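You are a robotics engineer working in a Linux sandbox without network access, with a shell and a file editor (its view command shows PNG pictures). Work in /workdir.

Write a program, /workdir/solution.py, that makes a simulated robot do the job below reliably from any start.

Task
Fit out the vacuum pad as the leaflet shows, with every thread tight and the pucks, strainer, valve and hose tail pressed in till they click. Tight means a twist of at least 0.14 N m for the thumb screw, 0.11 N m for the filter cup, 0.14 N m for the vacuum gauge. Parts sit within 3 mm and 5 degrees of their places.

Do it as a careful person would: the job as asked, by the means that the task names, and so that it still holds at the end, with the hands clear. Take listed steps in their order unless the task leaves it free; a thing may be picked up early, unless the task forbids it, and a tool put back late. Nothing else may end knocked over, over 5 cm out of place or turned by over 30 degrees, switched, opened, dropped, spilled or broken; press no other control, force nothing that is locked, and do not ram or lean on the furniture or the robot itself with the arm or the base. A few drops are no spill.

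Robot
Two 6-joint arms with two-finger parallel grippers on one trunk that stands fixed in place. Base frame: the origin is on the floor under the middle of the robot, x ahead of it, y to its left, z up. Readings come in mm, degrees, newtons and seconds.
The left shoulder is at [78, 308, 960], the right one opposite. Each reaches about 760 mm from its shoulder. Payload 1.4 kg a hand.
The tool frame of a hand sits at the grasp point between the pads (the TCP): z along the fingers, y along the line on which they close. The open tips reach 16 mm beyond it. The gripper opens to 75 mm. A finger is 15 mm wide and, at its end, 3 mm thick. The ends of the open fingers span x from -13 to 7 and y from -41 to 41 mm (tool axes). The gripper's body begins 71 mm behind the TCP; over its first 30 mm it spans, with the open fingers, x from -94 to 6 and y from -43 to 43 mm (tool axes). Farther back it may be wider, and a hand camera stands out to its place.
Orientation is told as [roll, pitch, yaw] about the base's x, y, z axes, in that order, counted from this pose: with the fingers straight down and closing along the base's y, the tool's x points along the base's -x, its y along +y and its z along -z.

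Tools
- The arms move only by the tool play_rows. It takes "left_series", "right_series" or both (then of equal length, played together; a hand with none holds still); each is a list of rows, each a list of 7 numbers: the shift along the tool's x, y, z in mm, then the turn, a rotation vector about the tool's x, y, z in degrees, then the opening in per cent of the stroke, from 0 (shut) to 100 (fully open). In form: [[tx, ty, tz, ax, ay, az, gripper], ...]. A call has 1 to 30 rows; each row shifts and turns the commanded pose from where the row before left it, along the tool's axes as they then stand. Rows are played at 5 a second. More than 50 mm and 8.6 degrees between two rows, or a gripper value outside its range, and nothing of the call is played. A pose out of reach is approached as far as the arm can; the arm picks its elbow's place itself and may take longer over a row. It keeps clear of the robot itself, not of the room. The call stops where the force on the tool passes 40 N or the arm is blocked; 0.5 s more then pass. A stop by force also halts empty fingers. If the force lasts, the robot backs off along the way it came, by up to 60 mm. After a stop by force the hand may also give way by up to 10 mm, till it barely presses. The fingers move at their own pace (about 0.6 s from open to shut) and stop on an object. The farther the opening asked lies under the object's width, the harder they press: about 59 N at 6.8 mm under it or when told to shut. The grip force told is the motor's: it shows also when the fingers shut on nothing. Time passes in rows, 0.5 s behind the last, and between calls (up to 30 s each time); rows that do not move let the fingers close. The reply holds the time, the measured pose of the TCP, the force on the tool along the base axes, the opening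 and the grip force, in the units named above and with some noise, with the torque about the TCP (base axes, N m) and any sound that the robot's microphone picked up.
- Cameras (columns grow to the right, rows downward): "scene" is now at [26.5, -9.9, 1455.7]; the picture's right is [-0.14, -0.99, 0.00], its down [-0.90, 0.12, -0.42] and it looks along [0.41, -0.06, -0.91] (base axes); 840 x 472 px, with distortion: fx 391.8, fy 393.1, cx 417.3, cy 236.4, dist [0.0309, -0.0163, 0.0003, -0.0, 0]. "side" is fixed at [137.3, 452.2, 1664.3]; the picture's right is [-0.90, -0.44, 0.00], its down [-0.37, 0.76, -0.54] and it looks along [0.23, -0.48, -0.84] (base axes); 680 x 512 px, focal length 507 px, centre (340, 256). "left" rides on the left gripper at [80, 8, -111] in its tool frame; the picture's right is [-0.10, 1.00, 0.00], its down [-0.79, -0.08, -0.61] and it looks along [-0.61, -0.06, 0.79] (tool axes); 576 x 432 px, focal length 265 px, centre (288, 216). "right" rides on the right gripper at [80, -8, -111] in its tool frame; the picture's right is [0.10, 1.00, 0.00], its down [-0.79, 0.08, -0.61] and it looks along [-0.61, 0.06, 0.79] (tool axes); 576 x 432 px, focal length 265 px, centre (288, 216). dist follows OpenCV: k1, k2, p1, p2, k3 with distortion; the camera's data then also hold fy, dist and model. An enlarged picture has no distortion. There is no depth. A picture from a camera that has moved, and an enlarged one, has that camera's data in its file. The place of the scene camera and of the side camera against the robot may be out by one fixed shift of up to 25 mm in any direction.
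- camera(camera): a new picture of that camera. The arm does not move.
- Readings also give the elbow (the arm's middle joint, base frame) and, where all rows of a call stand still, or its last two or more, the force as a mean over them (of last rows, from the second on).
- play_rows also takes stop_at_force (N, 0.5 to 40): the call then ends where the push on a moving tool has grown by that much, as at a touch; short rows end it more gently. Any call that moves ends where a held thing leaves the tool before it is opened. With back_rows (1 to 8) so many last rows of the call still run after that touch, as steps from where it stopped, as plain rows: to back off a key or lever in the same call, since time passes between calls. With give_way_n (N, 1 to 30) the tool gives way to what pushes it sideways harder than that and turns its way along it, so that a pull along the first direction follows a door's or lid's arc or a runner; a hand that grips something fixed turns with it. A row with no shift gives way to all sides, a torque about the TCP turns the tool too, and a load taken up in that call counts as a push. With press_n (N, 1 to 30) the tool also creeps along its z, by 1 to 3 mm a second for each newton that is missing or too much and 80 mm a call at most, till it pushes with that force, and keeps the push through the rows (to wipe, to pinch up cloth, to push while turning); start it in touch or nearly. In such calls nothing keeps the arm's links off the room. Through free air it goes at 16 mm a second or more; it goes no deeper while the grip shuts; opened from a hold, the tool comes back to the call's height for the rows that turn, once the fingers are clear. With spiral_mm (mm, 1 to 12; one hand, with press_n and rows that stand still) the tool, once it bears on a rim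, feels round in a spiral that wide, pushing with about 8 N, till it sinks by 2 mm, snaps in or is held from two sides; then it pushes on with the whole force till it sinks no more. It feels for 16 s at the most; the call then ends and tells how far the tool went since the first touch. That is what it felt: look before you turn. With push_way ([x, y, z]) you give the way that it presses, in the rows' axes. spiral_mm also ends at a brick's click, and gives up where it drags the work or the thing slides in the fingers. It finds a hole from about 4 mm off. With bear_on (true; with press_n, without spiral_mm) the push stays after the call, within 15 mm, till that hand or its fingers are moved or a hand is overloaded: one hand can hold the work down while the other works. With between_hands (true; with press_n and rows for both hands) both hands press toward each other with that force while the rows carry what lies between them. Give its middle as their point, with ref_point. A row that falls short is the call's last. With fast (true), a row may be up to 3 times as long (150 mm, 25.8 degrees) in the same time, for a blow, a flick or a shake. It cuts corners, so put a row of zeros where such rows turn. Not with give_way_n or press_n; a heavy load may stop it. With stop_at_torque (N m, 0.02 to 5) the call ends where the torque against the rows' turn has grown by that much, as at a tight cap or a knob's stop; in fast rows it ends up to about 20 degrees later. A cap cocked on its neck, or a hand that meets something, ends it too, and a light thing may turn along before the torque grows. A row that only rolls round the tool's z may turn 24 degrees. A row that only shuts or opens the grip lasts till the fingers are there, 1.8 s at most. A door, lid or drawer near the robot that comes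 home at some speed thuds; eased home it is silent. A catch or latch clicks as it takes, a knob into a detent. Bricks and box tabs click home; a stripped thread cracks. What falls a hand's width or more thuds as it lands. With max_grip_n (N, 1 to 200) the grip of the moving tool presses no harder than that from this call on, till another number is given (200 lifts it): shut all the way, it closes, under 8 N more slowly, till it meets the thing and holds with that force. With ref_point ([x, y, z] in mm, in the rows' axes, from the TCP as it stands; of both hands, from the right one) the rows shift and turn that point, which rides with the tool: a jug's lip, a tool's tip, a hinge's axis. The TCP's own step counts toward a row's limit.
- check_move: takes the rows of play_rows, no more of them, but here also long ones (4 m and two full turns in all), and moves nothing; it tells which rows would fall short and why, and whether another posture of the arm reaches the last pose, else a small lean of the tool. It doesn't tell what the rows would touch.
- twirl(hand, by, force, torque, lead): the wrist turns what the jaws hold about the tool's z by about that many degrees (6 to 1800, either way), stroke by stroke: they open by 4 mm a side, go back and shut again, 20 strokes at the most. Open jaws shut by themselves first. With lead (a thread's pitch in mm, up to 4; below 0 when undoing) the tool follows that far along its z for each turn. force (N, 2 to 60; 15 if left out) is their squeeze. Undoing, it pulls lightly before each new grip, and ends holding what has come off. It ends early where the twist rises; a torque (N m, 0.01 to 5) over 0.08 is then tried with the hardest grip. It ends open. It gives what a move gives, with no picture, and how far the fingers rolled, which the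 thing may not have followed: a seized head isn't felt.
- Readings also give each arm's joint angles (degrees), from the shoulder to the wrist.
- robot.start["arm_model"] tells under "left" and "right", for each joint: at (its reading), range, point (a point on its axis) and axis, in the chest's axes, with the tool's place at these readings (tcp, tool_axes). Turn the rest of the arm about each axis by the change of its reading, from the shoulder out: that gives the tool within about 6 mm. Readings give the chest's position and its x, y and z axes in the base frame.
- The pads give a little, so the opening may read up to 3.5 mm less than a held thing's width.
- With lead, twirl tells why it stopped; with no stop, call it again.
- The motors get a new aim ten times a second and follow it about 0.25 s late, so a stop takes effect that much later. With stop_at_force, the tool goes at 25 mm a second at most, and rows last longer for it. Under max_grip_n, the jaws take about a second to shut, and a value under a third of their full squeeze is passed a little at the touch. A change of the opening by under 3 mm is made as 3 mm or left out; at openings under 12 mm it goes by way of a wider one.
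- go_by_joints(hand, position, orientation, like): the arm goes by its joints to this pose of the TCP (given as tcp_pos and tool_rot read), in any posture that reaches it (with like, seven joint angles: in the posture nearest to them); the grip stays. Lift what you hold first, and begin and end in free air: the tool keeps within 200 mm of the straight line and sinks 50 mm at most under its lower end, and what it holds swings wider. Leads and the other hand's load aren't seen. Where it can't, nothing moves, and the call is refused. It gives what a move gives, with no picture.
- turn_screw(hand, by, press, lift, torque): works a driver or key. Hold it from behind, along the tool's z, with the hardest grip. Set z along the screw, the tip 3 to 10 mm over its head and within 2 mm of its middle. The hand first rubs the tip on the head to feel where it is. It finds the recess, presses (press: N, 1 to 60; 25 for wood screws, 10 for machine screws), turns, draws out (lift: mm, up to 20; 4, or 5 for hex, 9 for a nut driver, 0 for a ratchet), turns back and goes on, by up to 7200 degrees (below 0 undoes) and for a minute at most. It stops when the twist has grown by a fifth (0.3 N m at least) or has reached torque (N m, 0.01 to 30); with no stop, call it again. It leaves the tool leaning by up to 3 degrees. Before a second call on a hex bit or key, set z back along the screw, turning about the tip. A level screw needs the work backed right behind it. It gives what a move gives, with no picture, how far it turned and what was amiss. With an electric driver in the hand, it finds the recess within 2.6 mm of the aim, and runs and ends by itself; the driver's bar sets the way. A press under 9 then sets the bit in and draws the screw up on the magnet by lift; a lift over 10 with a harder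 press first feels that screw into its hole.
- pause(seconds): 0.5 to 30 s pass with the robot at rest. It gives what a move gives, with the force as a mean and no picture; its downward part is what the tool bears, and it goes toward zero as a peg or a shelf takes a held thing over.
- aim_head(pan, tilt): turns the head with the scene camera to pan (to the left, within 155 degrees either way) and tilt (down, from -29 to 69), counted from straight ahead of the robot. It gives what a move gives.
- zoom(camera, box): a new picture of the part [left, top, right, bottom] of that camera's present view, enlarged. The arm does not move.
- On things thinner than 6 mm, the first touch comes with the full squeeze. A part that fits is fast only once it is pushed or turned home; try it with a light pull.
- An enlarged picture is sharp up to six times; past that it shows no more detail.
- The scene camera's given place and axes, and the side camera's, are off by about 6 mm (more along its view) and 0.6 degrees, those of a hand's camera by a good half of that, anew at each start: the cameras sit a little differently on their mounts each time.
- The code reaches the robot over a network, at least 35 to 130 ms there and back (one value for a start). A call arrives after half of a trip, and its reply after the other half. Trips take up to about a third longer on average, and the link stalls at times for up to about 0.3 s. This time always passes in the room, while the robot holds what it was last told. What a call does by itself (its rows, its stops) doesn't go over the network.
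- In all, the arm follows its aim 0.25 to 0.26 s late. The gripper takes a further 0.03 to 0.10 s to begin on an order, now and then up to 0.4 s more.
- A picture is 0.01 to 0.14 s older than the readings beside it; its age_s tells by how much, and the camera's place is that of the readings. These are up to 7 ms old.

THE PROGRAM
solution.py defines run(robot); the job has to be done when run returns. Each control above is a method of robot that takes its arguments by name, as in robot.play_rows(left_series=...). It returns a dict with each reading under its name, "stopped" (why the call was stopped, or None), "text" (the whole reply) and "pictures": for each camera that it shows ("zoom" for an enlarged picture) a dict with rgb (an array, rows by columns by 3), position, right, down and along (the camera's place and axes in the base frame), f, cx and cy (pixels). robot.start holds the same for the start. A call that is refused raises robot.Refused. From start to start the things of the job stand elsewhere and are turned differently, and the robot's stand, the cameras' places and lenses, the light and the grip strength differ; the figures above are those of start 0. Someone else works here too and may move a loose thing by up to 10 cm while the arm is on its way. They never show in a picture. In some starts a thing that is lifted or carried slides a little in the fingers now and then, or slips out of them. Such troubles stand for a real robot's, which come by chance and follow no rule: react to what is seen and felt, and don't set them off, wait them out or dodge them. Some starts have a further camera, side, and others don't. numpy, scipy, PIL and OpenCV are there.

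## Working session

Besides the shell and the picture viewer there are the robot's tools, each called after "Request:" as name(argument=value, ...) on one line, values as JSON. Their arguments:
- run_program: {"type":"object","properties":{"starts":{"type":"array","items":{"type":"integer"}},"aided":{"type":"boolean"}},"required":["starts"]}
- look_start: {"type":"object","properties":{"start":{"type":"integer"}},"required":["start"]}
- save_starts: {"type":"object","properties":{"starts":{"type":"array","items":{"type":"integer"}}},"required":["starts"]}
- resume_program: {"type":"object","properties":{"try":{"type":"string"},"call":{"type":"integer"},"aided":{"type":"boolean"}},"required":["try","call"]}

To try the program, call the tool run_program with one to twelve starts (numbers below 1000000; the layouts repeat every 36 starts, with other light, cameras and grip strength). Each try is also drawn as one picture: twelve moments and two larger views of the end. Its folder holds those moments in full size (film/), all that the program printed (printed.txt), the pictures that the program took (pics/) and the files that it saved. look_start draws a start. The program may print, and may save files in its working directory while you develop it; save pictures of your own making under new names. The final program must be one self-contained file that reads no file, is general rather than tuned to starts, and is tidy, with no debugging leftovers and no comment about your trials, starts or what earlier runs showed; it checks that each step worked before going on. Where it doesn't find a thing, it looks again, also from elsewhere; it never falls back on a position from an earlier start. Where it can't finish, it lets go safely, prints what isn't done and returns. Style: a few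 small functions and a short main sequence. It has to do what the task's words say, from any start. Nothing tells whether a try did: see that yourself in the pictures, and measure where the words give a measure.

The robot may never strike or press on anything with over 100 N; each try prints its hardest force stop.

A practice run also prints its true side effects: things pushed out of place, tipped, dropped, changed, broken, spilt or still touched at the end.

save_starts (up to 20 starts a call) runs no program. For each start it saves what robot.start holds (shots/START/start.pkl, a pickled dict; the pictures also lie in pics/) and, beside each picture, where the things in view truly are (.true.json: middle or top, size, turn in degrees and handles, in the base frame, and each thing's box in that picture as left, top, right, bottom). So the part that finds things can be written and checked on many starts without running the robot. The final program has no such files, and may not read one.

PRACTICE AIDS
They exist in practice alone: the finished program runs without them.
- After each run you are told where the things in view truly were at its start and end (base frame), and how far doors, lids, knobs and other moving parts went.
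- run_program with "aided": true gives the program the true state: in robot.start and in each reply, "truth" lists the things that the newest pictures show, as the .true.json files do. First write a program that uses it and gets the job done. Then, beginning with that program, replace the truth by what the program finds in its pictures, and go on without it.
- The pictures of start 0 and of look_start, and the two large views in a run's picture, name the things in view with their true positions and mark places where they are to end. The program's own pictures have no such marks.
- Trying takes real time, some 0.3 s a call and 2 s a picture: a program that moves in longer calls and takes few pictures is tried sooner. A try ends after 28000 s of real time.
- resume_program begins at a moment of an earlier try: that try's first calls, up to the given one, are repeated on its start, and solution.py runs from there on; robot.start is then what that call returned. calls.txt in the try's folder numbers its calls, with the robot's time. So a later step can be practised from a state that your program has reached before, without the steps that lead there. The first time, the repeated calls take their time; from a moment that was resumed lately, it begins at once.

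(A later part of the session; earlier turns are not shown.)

View /workdir/pics/m.png

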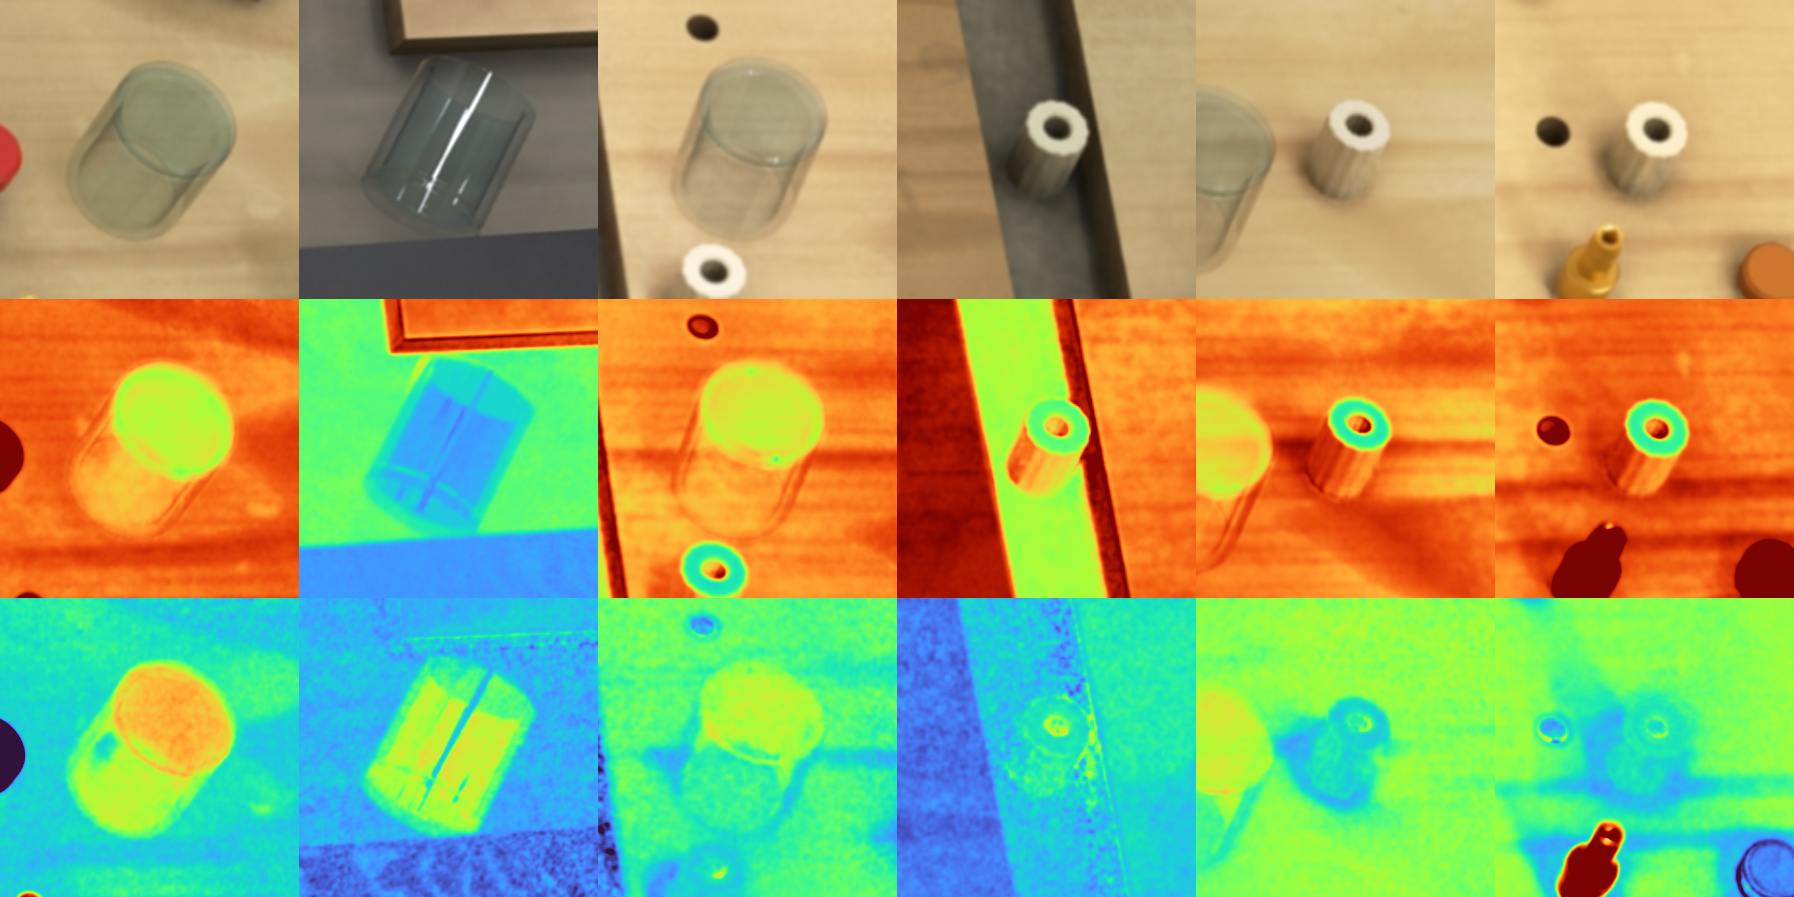

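```bash
cd /workdir && ls -la . src dev | head -100 && cat build.py && cat src/a_geometry.py src/b_shapes.py
```

```text
.:
total 52
drwxr-xr-x  8 agent agent 4096 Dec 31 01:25 .
drwxr-xr-x 22 root  root  4096 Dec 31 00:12 ..
-rw-r--r--  1 agent agent  135 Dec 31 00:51 build.py
drwxr-xr-x  5 agent agent 4096 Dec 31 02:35 dev
-rw-r--r--  1 agent agent  758 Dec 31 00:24 lst.py
-rw-r--r--  1 agent agent  664 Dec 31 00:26 mont.py
drwxr-xr-x  2 agent agent 4096 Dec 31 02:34 pics
drwxr-xr-x 60 agent agent 4096 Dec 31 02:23 runs
drwxr-xr-x 26 agent agent 4096 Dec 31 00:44 shots
-rw-r--r--  1 agent agent  540 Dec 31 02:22 solution.py
drwxr-xr-x  2 agent agent 4096 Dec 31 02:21 src
drwxr-xr-x  3 agent agent 4096 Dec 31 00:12 start0

dev:
total 277024
drwxr-xr-x 5 agent agent     4096 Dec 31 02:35 .
drwxr-xr-x 8 agent agent     4096 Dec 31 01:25 ..
drwxr-xr-x 2 agent agent     4096 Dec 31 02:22 __pycache__
-rw-r--r-- 1 agent agent  9593523 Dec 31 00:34 cal.pkl
-rw-r--r-- 1 agent agent  9113890 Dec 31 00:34 cal2.pkl
-rw-r--r-- 1 agent agent  9113890 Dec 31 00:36 cal_1.0.pkl
-rw-r--r-- 1 agent agent  9113924 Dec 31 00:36 cal_1.0.pkl2
-rw-r--r-- 1 agent agent  9113890 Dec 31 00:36 cal_2.2.pkl
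-rw-r--r-- 1 agent agent  9113924 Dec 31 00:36 cal_2.2.pkl2
drwxr-xr-x 2 agent agent     4096 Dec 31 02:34 ck
-rw-r--r-- 1 agent agent     1038 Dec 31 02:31 conv.py
-rw-r--r-- 1 agent agent     1687 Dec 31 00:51 dbg.py
-rw-r--r-- 1 agent agent     2447 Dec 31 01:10 dims.py
-rw-r--r-- 1 agent agent      861 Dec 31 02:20 ex.py
-rw-r--r-- 1 agent agent    14913 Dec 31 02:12 ex_old.py
-rw-r--r-- 1 agent agent     2142 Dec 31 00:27 kin.py
-rw-r--r-- 1 agent agent    51637 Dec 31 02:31 lib.py
drwxr-xr-x 2 agent agent     4096 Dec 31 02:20 src_ctx2
-rw-r--r-- 1 agent agent 18304176 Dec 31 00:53 sv0.pkl
-rw-r--r-- 1 agent agent 16893696 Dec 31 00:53 sv1.pkl
-rw-r--r-- 1 agent agent 16160376 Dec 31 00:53 sv10.pkl
-rw-r--r-- 1 agent agent 18535692 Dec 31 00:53 sv11.pkl
-rw-r--r-- 1 agent agent 19037436 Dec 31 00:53 sv2.pkl
-rw-r--r-- 1 agent agent 16918932 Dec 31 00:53 sv3.pkl
-rw-r--r-- 1 agent agent 20833836 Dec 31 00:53 sv4.pkl
-rw-r--r-- 1 agent agent 20815212 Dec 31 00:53 sv5.pkl
-rw-r--r-- 1 agent agent 17208120 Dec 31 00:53 sv6.pkl
-rw-r--r-- 1 agent agent 19501644 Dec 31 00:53 sv7.pkl
-rw-r--r-- 1 agent agent 20834892 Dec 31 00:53 sv8.pkl
-rw-r--r-- 1 agent agent 23163708 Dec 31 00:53 sv9.pkl
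-rw-r--r-- 1 agent agent     2663 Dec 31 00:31 t1.py
-rw-r--r-- 1 agent agent      664 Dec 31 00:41 t10.py
-rw-r--r-- 1 agent agent     2627 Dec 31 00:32 t2.py
-rw-r--r-- 1 agent agent     1477 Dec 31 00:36 t3.py
-rw-r--r-- 1 agent agent     2086 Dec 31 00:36 t4.py
-rw-r--r-- 1 agent agent     1266 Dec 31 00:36 t5.py
-rw-r--r-- 1 agent agent      339 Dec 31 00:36 t6.py
-rw-r--r-- 1 agent agent     1569 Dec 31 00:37 t7.py
-rw-r--r-- 1 agent agent      838 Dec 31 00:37 t8.py
-rw-r--r-- 1 agent agent     1248 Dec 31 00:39 t9.py
-rw-r--r-- 1 agent agent    27890 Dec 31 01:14 truth.txt
-rw-r--r-- 1 agent agent      701 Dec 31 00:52 u1.py
-rw-r--r-- 1 agent agent     1404 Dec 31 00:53 u2.py
-rw-r--r-- 1 agent agent     1945 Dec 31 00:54 u3.py
-rw-r--r-- 1 agent agent     1434 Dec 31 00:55 u4.py
-rw-r--r-- 1 agent agent      539 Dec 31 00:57 u5.py
-rw-r--r-- 1 agent agent     1454 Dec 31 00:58 u6.py
-rw-r--r-- 1 agent agent     1686 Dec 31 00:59 u7.py
-rw-r--r-- 1 agent agent      322 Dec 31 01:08 u8.py
-rw-r--r-- 1 agent agent     1903 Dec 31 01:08 u9.py
-rw-r--r-- 1 agent agent      437 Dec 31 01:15 v1.py
-rw-r--r-- 1 agent agent     1346 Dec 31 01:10 v2.py
-rw-r--r-- 1 agent agent     1789 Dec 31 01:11 v3.py
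-rw-r--r-- 1 agent agent      928 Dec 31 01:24 v4.py
-rw-r--r-- 1 agent agent     2066 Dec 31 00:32 vis.py
-rw-r--r-- 1 agent agent      894 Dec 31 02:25 w1.py
-rw-r--r-- 1 agent agent     1130 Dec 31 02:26 w2.py
-rw-r--r-- 1 agent agent      711 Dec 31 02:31 w3.py
-rw-r--r-- 1 agent agent     1098 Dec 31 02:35 w4.py

src:
total 68
drwxr-xr-x 2 agent agent  4096 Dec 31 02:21 .
drwxr-xr-x 8 agent agent  4096 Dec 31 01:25 ..
-rw-r--r-- 1 agent agent  3988 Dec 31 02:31 a_geometry.py
-rw-r--r-- 1 agent agent 11885 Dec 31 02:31 b_shapes.py
-rw-r--r-- 1 agent agent 12913 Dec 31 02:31 c_vision.py
-rw-r--r-- 1 agent agent  5794 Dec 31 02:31 d_survey.py
-rw-r--r-- 1 agent agent 10848 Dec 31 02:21 e_arm.py
-rw-r--r-- 1 agent agent     0 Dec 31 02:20 f_plan.py
-rw-r--r-- 1 agent agent  6209 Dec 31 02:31 g_bench.py
import glob,sys
src=''.join(open(f).read() for f in sorted(glob.glob('/workdir/src/*.py')))
open('/workdir/dev/lib.py','w').write(src)
import collections
import itertools

import cv2
import numpy as np
from numpy.linalg import inv, norm
from scipy.optimize import least_squares
from scipy.spatial import ConvexHull
from scipy.spatial.transform import Rotation

# ---------------------------------------------------------------- geometry (mm, degrees)

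X, Y, Z = np.eye(3)
DOWN = np.diag([-1.0, 1, -1])


def unit(v):
    return v / np.maximum(norm(v, axis=-1, keepdims=True), 1e-9)


def pose(place=(0, 0, 0), axes=np.eye(3)):
    """Homogeneous transforms from places and rotation matrices; both may be stacks."""
    place = np.asarray(place, float)
    T = np.zeros(np.broadcast_shapes(place.shape[:-1], axes.shape[:-2]) + (4, 4))
    T[..., :3, :3], T[..., :3, 3], T[..., 3, 3] = axes, place, 1
    return T


def turn(axis, angle=1.0):
    """Rotation by angle * |axis| degrees about the axis."""
    vector = np.asarray(angle, float)[..., None] * axis
    axes = Rotation.from_rotvec(vector.reshape(-1, 3), degrees=True).as_matrix()
    return pose(axes=axes.reshape(vector.shape + (3,)))


def rotvec(T):
    return Rotation.from_matrix(T[..., :3, :3]).as_rotvec(degrees=True)


def step(v):
    """The transform of a shift v[:3] and a rotation vector v[3:]."""
    return pose(v[:3]) @ turn(v[3:])


def gap(A, B):
    """The step that leads from pose A to pose B, in the axes of A."""
    D = inv(A) @ B
    return np.concatenate([D[..., :3, 3], rotvec(D)], -1)


def carry(T, points):
    return points @ np.swapaxes(T[..., :3, :3], -1, -2) + (T[..., None, :3, 3] if T.ndim > 2 else T[:3, 3])


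def angle_between(a, b):
    return np.degrees(np.arccos(np.clip((unit(a) * unit(b)).sum(-1), -1, 1)))


def swing(a, b):
    """The shortest rotation that lays direction a on direction b."""
    return turn(unit(np.cross(a, b) + 1e-7 * np.cross(a, [0.6, 0.8, 0.1])), angle_between(a, b))


def about(point, T):
    """T applied about a point instead of the origin."""
    return pose(point) @ T @ pose(-np.asarray(point, float))


def ease(share):
    return (1 - np.cos(np.pi * share)) / 2


# ---------------------------------------------------------------- arm kinematics

SIDES = {"left": -1, "right": 1}
SHOULDER, UPPER, FORE, CRANK, WRIST, TOOL = 20, 264, 245, 60, 74, np.array([44, 0, 166.4])
LOWEST, HIGHEST = np.array([-148, -88, 22, -88, 2, -118]), np.array([173, 118, 175, 88, 178, 118])


def arm_base(side):
    return np.array([60.0, -300 * side, 960])


def forward(side, q):
    """Tool poses for joint angles q[..., 6]."""
    q = np.moveaxis(q, -1, 0)
    return (pose(arm_base(side)) @ turn(Z, side * q[0]) @ pose(SHOULDER * X) @ turn(Y, q[1]) @ pose(UPPER * Z)
            @ turn(Y, q[2]) @ pose([-CRANK, 0, FORE]) @ turn(Y, q[3]) @ pose(WRIST * Z)
            @ turn(X, side * (q[4] - 90)) @ turn(Z, side * q[5]) @ pose(TOOL))


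def inverse(side, T, offsets=0):
    """Elbow-up joint angles for tool poses, and their margin to the joint limits (below 0: out of reach)."""
    wrist = T[..., :3, 3] - T[..., :3, :3] @ TOOL - arm_base(side)
    heading = np.arctan2(wrist[..., 1], wrist[..., 0])
    M = (turn(Z, -np.degrees(heading)) @ T)[..., :3, :3]
    pitch = np.arctan2(M[..., 0, 2], M[..., 2, 2]) % (2 * np.pi)
    out = np.hypot(wrist[..., 0], wrist[..., 1]) - SHOULDER - WRIST * np.sin(pitch)
    up, fore = wrist[..., 2] - WRIST * np.cos(pitch), np.hypot(FORE, CRANK)
    stretch = (out ** 2 + up ** 2 - UPPER ** 2 - fore ** 2) / (2 * UPPER * fore)
    bend = np.arccos(np.clip(stretch, -1, 1))
    lean = np.arctan2(out, up) - np.arctan2(fore * np.sin(bend), UPPER + fore * np.cos(bend))
    elbow = bend + np.arctan2(CRANK, FORE)
    q = np.degrees(np.stack([side * heading, lean, elbow, pitch - lean - elbow,
                             np.pi / 2 - side * np.arcsin(np.clip(M[..., 1, 2], -1, 1)),
                             side * np.arctan2(M[..., 1, 0], M[..., 1, 1])], -1)) - offsets
    return q, np.minimum(q - LOWEST, HIGHEST - q).min(-1) - 100 * np.maximum(stretch - 1, 0)


# ---------------------------------------------------------------- shapes of the things

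def box(material, xs, ys, zs):
    return material, np.array(list(itertools.product(xs, ys, zs)), float)


def lathe(material, profile, at=np.eye(4), sides=32):
    """A convex piece turned about z from a profile of (radius, height) pairs."""
    around = turn(Z, np.arange(sides) * 360 / sides)[:, :3, 0]
    return material, carry(at, np.vstack([r * around + z * Z for r, z in profile]))


def drum(material, radius, low, high, chamfer=0.0, **options):
    profile = [(radius - chamfer, low), (radius, low + chamfer), (radius, high - chamfer), (radius - chamfer, high)]
    return lathe(material, sorted(set(profile)), **options)


def hole(material, x, y, z, radius):
    """A round mark on a level face; it runs clockwise, as the material lies outside."""
    return material, np.array([x, y, z]) + radius * turn(Z, np.arange(20) * -18)[:, :3, 0]


def frame(material, x, y, z, way):
    """A rectangular mark on a level face, with the material inside (way 1) or outside (way -1)."""
    return material, np.array([[x, y, z], [-x, y, z], [-x, -y, z], [x, -y, z]], float)[::way]


def skin(corners, spacing):
    """Points spread over the surface of a convex piece."""
    points = []
    for triangle in corners[ConvexHull(corners).simplices]:
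        n = int(norm(triangle - np.roll(triangle, 1, 0), axis=1).max() / spacing) + 1
        points += [np.array([i, j, n - i - j]) / n @ triangle for i in range(n + 1) for j in range(n + 1 - i)]
    points = np.vstack([corners, points])
    return points[np.unique(np.rint(points / spacing * 1.3), axis=0, return_index=True)[1]]


class Shape:
    """A rigid body made of convex pieces, with samples along its edges and marks."""

    def __init__(self, pieces, marks=(), spacing=1.5):
        self.pieces, self.planes, edges = pieces, [], []
        for material, corners in pieces:
            hull = ConvexHull(corners)
            self.planes.append(np.unique(hull.equations.round(5), axis=0))
            for face, others in enumerate(hull.neighbors):
                for k, other in enumerate(others):
                    a, b = hull.equations[[face, other], :3]
                    if face < other and a @ b < 0.9999:
                        edges.append((material, *corners[np.delete(hull.simplices[face], k)], a, b, a + b))
        for material, line in marks:
            edges += [(material, p, q, Z, Z, np.cross(q - p, Z)) for p, q in zip(line, np.roll(line, -1, 0))]
        material, start, end, face_a, face_b, outward = (np.array(column) for column in zip(*edges))
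        length = norm(end - start, axis=1)
        count = np.ceil(length / spacing).astype(int)
        edge, part = np.repeat(np.arange(len(count)), count), np.concatenate([(np.arange(n) + 0.5) / n for n in count])
        self.points = start[edge] + (end - start)[edge] * part[:, None]
        self.material, self.length = material[edge], (length / count)[edge]
        self.tangent, self.outward = unit(end - start)[edge], unit(outward)[edge]
        self.face_a, self.face_b = face_a[edge], face_b[edge]
        bend = (self.face_a * self.face_b).sum(1)
        self.drawn = (bend < 0.3) | (bend > 0.9999)
        self.corners = np.vstack([corners for _, corners in pieces])
        self.middle = (self.corners.min(0) + self.corners.max(0)) / 2
        self.radius = norm(self.corners - self.middle, axis=1).max()
        self.skin = np.vstack([skin(corners, 5 * spacing) for _, corners in pieces])

    def blocks(self, points, eye):
        """Which of the points this shape hides from the eye (both in its own frame)."""
        hidden, ray = np.zeros(len(points), bool), eye - points
        for (material, _), planes in zip(self.pieces, self.planes):
            if material != "clear":
                height, climb = points @ planes[:, :3].T + planes[:, 3] + 0.06, ray @ planes[:, :3].T
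                cross = -height / np.where(climb == 0, 1e-9, climb)
                hidden |= np.where(climb < 0, cross, 0).max(1, initial=0) < np.where(climb < 0, 0.7, cross).min(1)
        return hidden


class Thing:
    def __init__(self, kind, T, shape=None):
        self.kind, self.T, self.shape = kind, T, shape or SHAPES[kind]

    def middle(self):
        return carry(self.T, self.shape.middle)

    def hides(self, points, eye):
        back = inv(self.T)
        return self.shape.blocks(carry(back, points), carry(back, eye))

    def outline(self, eye, others=()):
        """Indices of the edge samples that show from the eye."""
        shape, own_eye = self.shape, carry(inv(self.T), eye)
        a, b = (((own_eye - shape.points) * face).sum(1) > 0 for face in (shape.face_a, shape.face_b))
        index = np.flatnonzero((a != b) | (a & b & shape.drawn))
        index = index[~shape.blocks(shape.points[index], own_eye)]
        for other in others:
            index = index[~other.hides(carry(self.T, shape.points[index]), eye)]
        return index


PUCK_HOLES = list(itertools.product((38, -38), (27, -27)))
BOARD = box("pine", (-140, 140), (-115, 115), (0, 18))
PLATE = box("metal", (-89.3, 89.3), (-74.7, 74.7), (-17, 0))
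SIDEWAYS = pose([0, 0, 8.5]) @ turn(X, -90)
SHAPES = {
    "pad": Shape([PLATE, box("wood", (-106, 134), (-183, 87), (-37, -17))],
                 [frame("metal", 81.6, 66.6, 0, -1), frame("metal", 68.4, 53.4, 0, 1), hole("metal", 0, 0, 0, 6)]
                 + [hole("metal", x, y, 0, 3.3) for x, y in PUCK_HOLES]
                 + [hole("wood", 114, y, -17, 4.5) for y in (-50, 50)]
                 + [hole("wood", x, -145, -17, 3) for x in (-40, 40)], spacing=3),
    "plate": Shape([PLATE], spacing=8),
    "left board": Shape([BOARD], [hole("pine", -110, y, 18, 3.6) for y in (75, 25, -25, -75)], spacing=4),
    "right board": Shape([BOARD], [hole("pine", -110, y, 18, r) for y, r in ((80, 4.6), (25, 6.2), (-30, 3.3), (-85, 3.3))]
                         + [hole("pine", 100, 80, 18, 4.6)], spacing=4),
    "leaflet": Shape([("paper", carry(turn(Y, 29), box("paper", (0, 2), (-217, 217), (0, 302))[1])),
                      box("paper", (15, 190), (-217, 217), (0, 3))], spacing=8),
    "manifold": Shape([box("metal", (-82, 82), (-18, 18), (0, 24)), box("metal", (-55, 55), (-48, -18), (0, 6)),
                       drum("brass", 14, 24, 30, 0.8, at=pose(-28 * X)), drum("brass", 3.5, 30, 41, 0.8, at=pose(-28 * X)),
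                       drum("brass", 7, 18, 34, at=SIDEWAYS, sides=6), drum("brass", 2.5, 34, 46, 0.6, at=SIDEWAYS)],
                      [hole("metal", x, 0, 24, 4.6) for x in (-67, 22, 66.5)] + [hole("metal", x, -36, 6, 3.8) for x in (-40, 40)],
                      spacing=2.5),
    "screw": Shape([drum("black", 11, 20, 32, 0.8), drum("black", 6.5, 0, 20), drum("steel", 2.5, -14, 0, 0.6)]),
    "puck": Shape([drum("blue", 10, 0, 8, 0.8), drum("blue", 3, -9, 0, 0.6)]),
    "strainer": Shape([drum("bronze", 9.5, 0, 7, 0.8), drum("bronze", 5.5, -9, 0, 0.6)]),
    "long strip": Shape([box("black", (-81, 81), (-6, 6), (-6.5, 6.5))], spacing=2),
    "short strip": Shape([box("black", (-53, 53), (-6, 6), (-6.5, 6.5))], spacing=2),
    "fence": Shape([box("beech", (-70, 70), (-8, 8), (0, 36))]
                   + [drum("beech", 4, -12, 0, 0.6, at=pose(x * X)) for x in (-50, 50)], spacing=2),
    "cartridge": Shape([drum("cream", 9, 0, 24, 0.5)], [hole("cream", 0, 0, 24, 4)]),
    "cup": Shape([drum("clear", 18, 0, 40, 0.5)]),
    "gauge": Shape([drum("black", 21, 11, 30, 1.8), drum("brass", 7, 0, 11, sides=6), drum("brass", 4, -11, 0, 0.6)],
                   [hole("black", 0, 0, 30, 19.2), ("paper", hole("paper", 0, 0, 30, 19.2)[1][::-1])]),
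    "hose tail": Shape([drum("brass", 7.5, 0, 14, 0.8), drum("brass", 4.2, 14, 32.5, 0.8), drum("brass", 4, -11, 0, 0.6)]),
    "valve": Shape([drum("red", 10, 18, 28, 1.2), drum("brass", 8, 0, 18, 0.6), drum("brass", 4, -11, 0, 0.6)]),
}

Part = collections.namedtuple("Part", "count clues patch rests")
PARTS = {  # how many there are, the materials that give them away, the size of such a patch, tilts at which they lie
    "manifold": Part(1, ["brass"], 14, []),
    "fence": Part(1, ["beech"], 30, []),
    "puck": Part(4, ["blue"], 10, [51, 90]),
    "valve": Part(1, ["red"], 8, [80, 90]),
    "gauge": Part(1, ["paper", "black"], 30, [54, 90]),
    "long strip": Part(2, ["black"], 10, []),
    "short strip": Part(2, ["black"], 10, []),
    "screw": Part(2, ["black"], 14, [78, 90]),
    "strainer": Part(1, ["bronze"], 10, [64, 90]),
    "hose tail": Part(1, ["brass"], 8, [75, 90, 105]),
    "cartridge": Part(1, ["cream"], 10, [90]),
    "cup": Part(1, ["clear"], 24, [90]),
}
WEIGHTS = {"manifold": 4.6}  # newtons

FINGER = [(16, -6, 3), (-12, -32, 7), (-42, -60, 17), (-58, -103, 22), (-71, -103, 22)]  # z, back edge, thickness


def finger_shape(way):
    rings = [box("dark", (back, 6), (0, way * thick), (z,))[1] for z, back, thick in FINGER]
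    return Shape([("dark", np.vstack(pair)) for pair in zip(rings, rings[1:])], spacing=2)


FINGERS = {way: finger_shape(way) for way in (1, -1)}
PALM = Shape([box("dark", (-100, 6), (-43, 43), (-115, -71)), box("dark", (-75, -13), (-32, 32), (-200, -115)),
              box("dark", (6, 102), (-24, 24), (-142, -106))], spacing=10)


def gripper(T, width):
    """The fingers and the palm of a hand at tool pose T."""
    return [Thing("finger", T @ pose(way * width / 2 * Y), FINGERS[way]) for way in (1, -1)] + [Thing("palm", T, PALM)]


FINGER_SKIN = np.vstack([skin(corners + [0, 0, extra], spacing)
                         for (_, corners), spacing, extra in zip(FINGERS[1].pieces, (6, 16, 30, 40), (0.7, 2, 5, 5))])
PALM_SKIN = np.vstack([skin(corners + 6 * np.sign(corners - corners.mean(0)), 36) for _, corners in PALM.pieces])


def hand_skin(*widths):
    """Points on a hand with its fingers at these widths, in the tool's frame."""
    return np.vstack([PALM_SKIN] + [(FINGER_SKIN + width / 2 * Y) * [1, way, 1] for width in widths for way in (1, -1)])


class Relief:
    """The height of the things over every square millimetre, also grown sideways by some margins."""

    CORNER, SIZE, MARGINS = np.array([0, -800]), np.array([1000, 1600]), (0, 1, 2, 4, 7)

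    def __init__(self, things, table):
        self.table, height = table, np.full(self.SIZE, table, np.float32)
        height[:165] = 905  # the robot's stand
        for thing in things:
            for (_, corners), planes in zip(thing.shape.pieces, thing.shape.planes):
                corners = carry(thing.T, corners)[:, :2] - self.CORNER
                (x0, y0), (x1, y1) = np.clip([corners.min(0), corners.max(0) + 1], 0, self.SIZE).astype(int)
                planes = planes @ inv(thing.T)
                cells = np.mgrid[x0:x1, y0:y1].transpose(1, 2, 0) + self.CORNER
                rising = planes[:, 2] > -1e-3
                levels = -(cells @ planes[:, :2].T + planes[:, 3]) / np.where(rising, planes[:, 2].clip(1e-3), planes[:, 2])
                top, bottom = levels[..., rising].min(-1), levels[..., ~rising].max(-1)
                height[x0:x1, y0:y1] = np.maximum(height[x0:x1, y0:y1], np.where(top > bottom, top, 0))
        discs = [cv2.getStructuringElement(cv2.MORPH_ELLIPSE, (2 * r + 1,) * 2) for r in self.MARGINS]
        self.heights = np.stack([cv2.dilate(height, disc) for disc in discs], -1)

    def under(self, points):
        cells = np.clip(np.rint(points[..., :2]).astype(int) - self.CORNER, 0, self.SIZE - 1)
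        return self.heights[cells[..., 0], cells[..., 1]]

    def room(self, poses, points):
        """For each pose, how many of the margins its points keep; 0 is a collision."""
        kept = []
        for chunk in np.array_split(poses, len(poses) // 500 + 1):
            placed = carry(chunk, points)
            kept.append((placed[..., 2:] > self.under(placed)).all(1).sum(1))
        return np.concatenate(kept)
```

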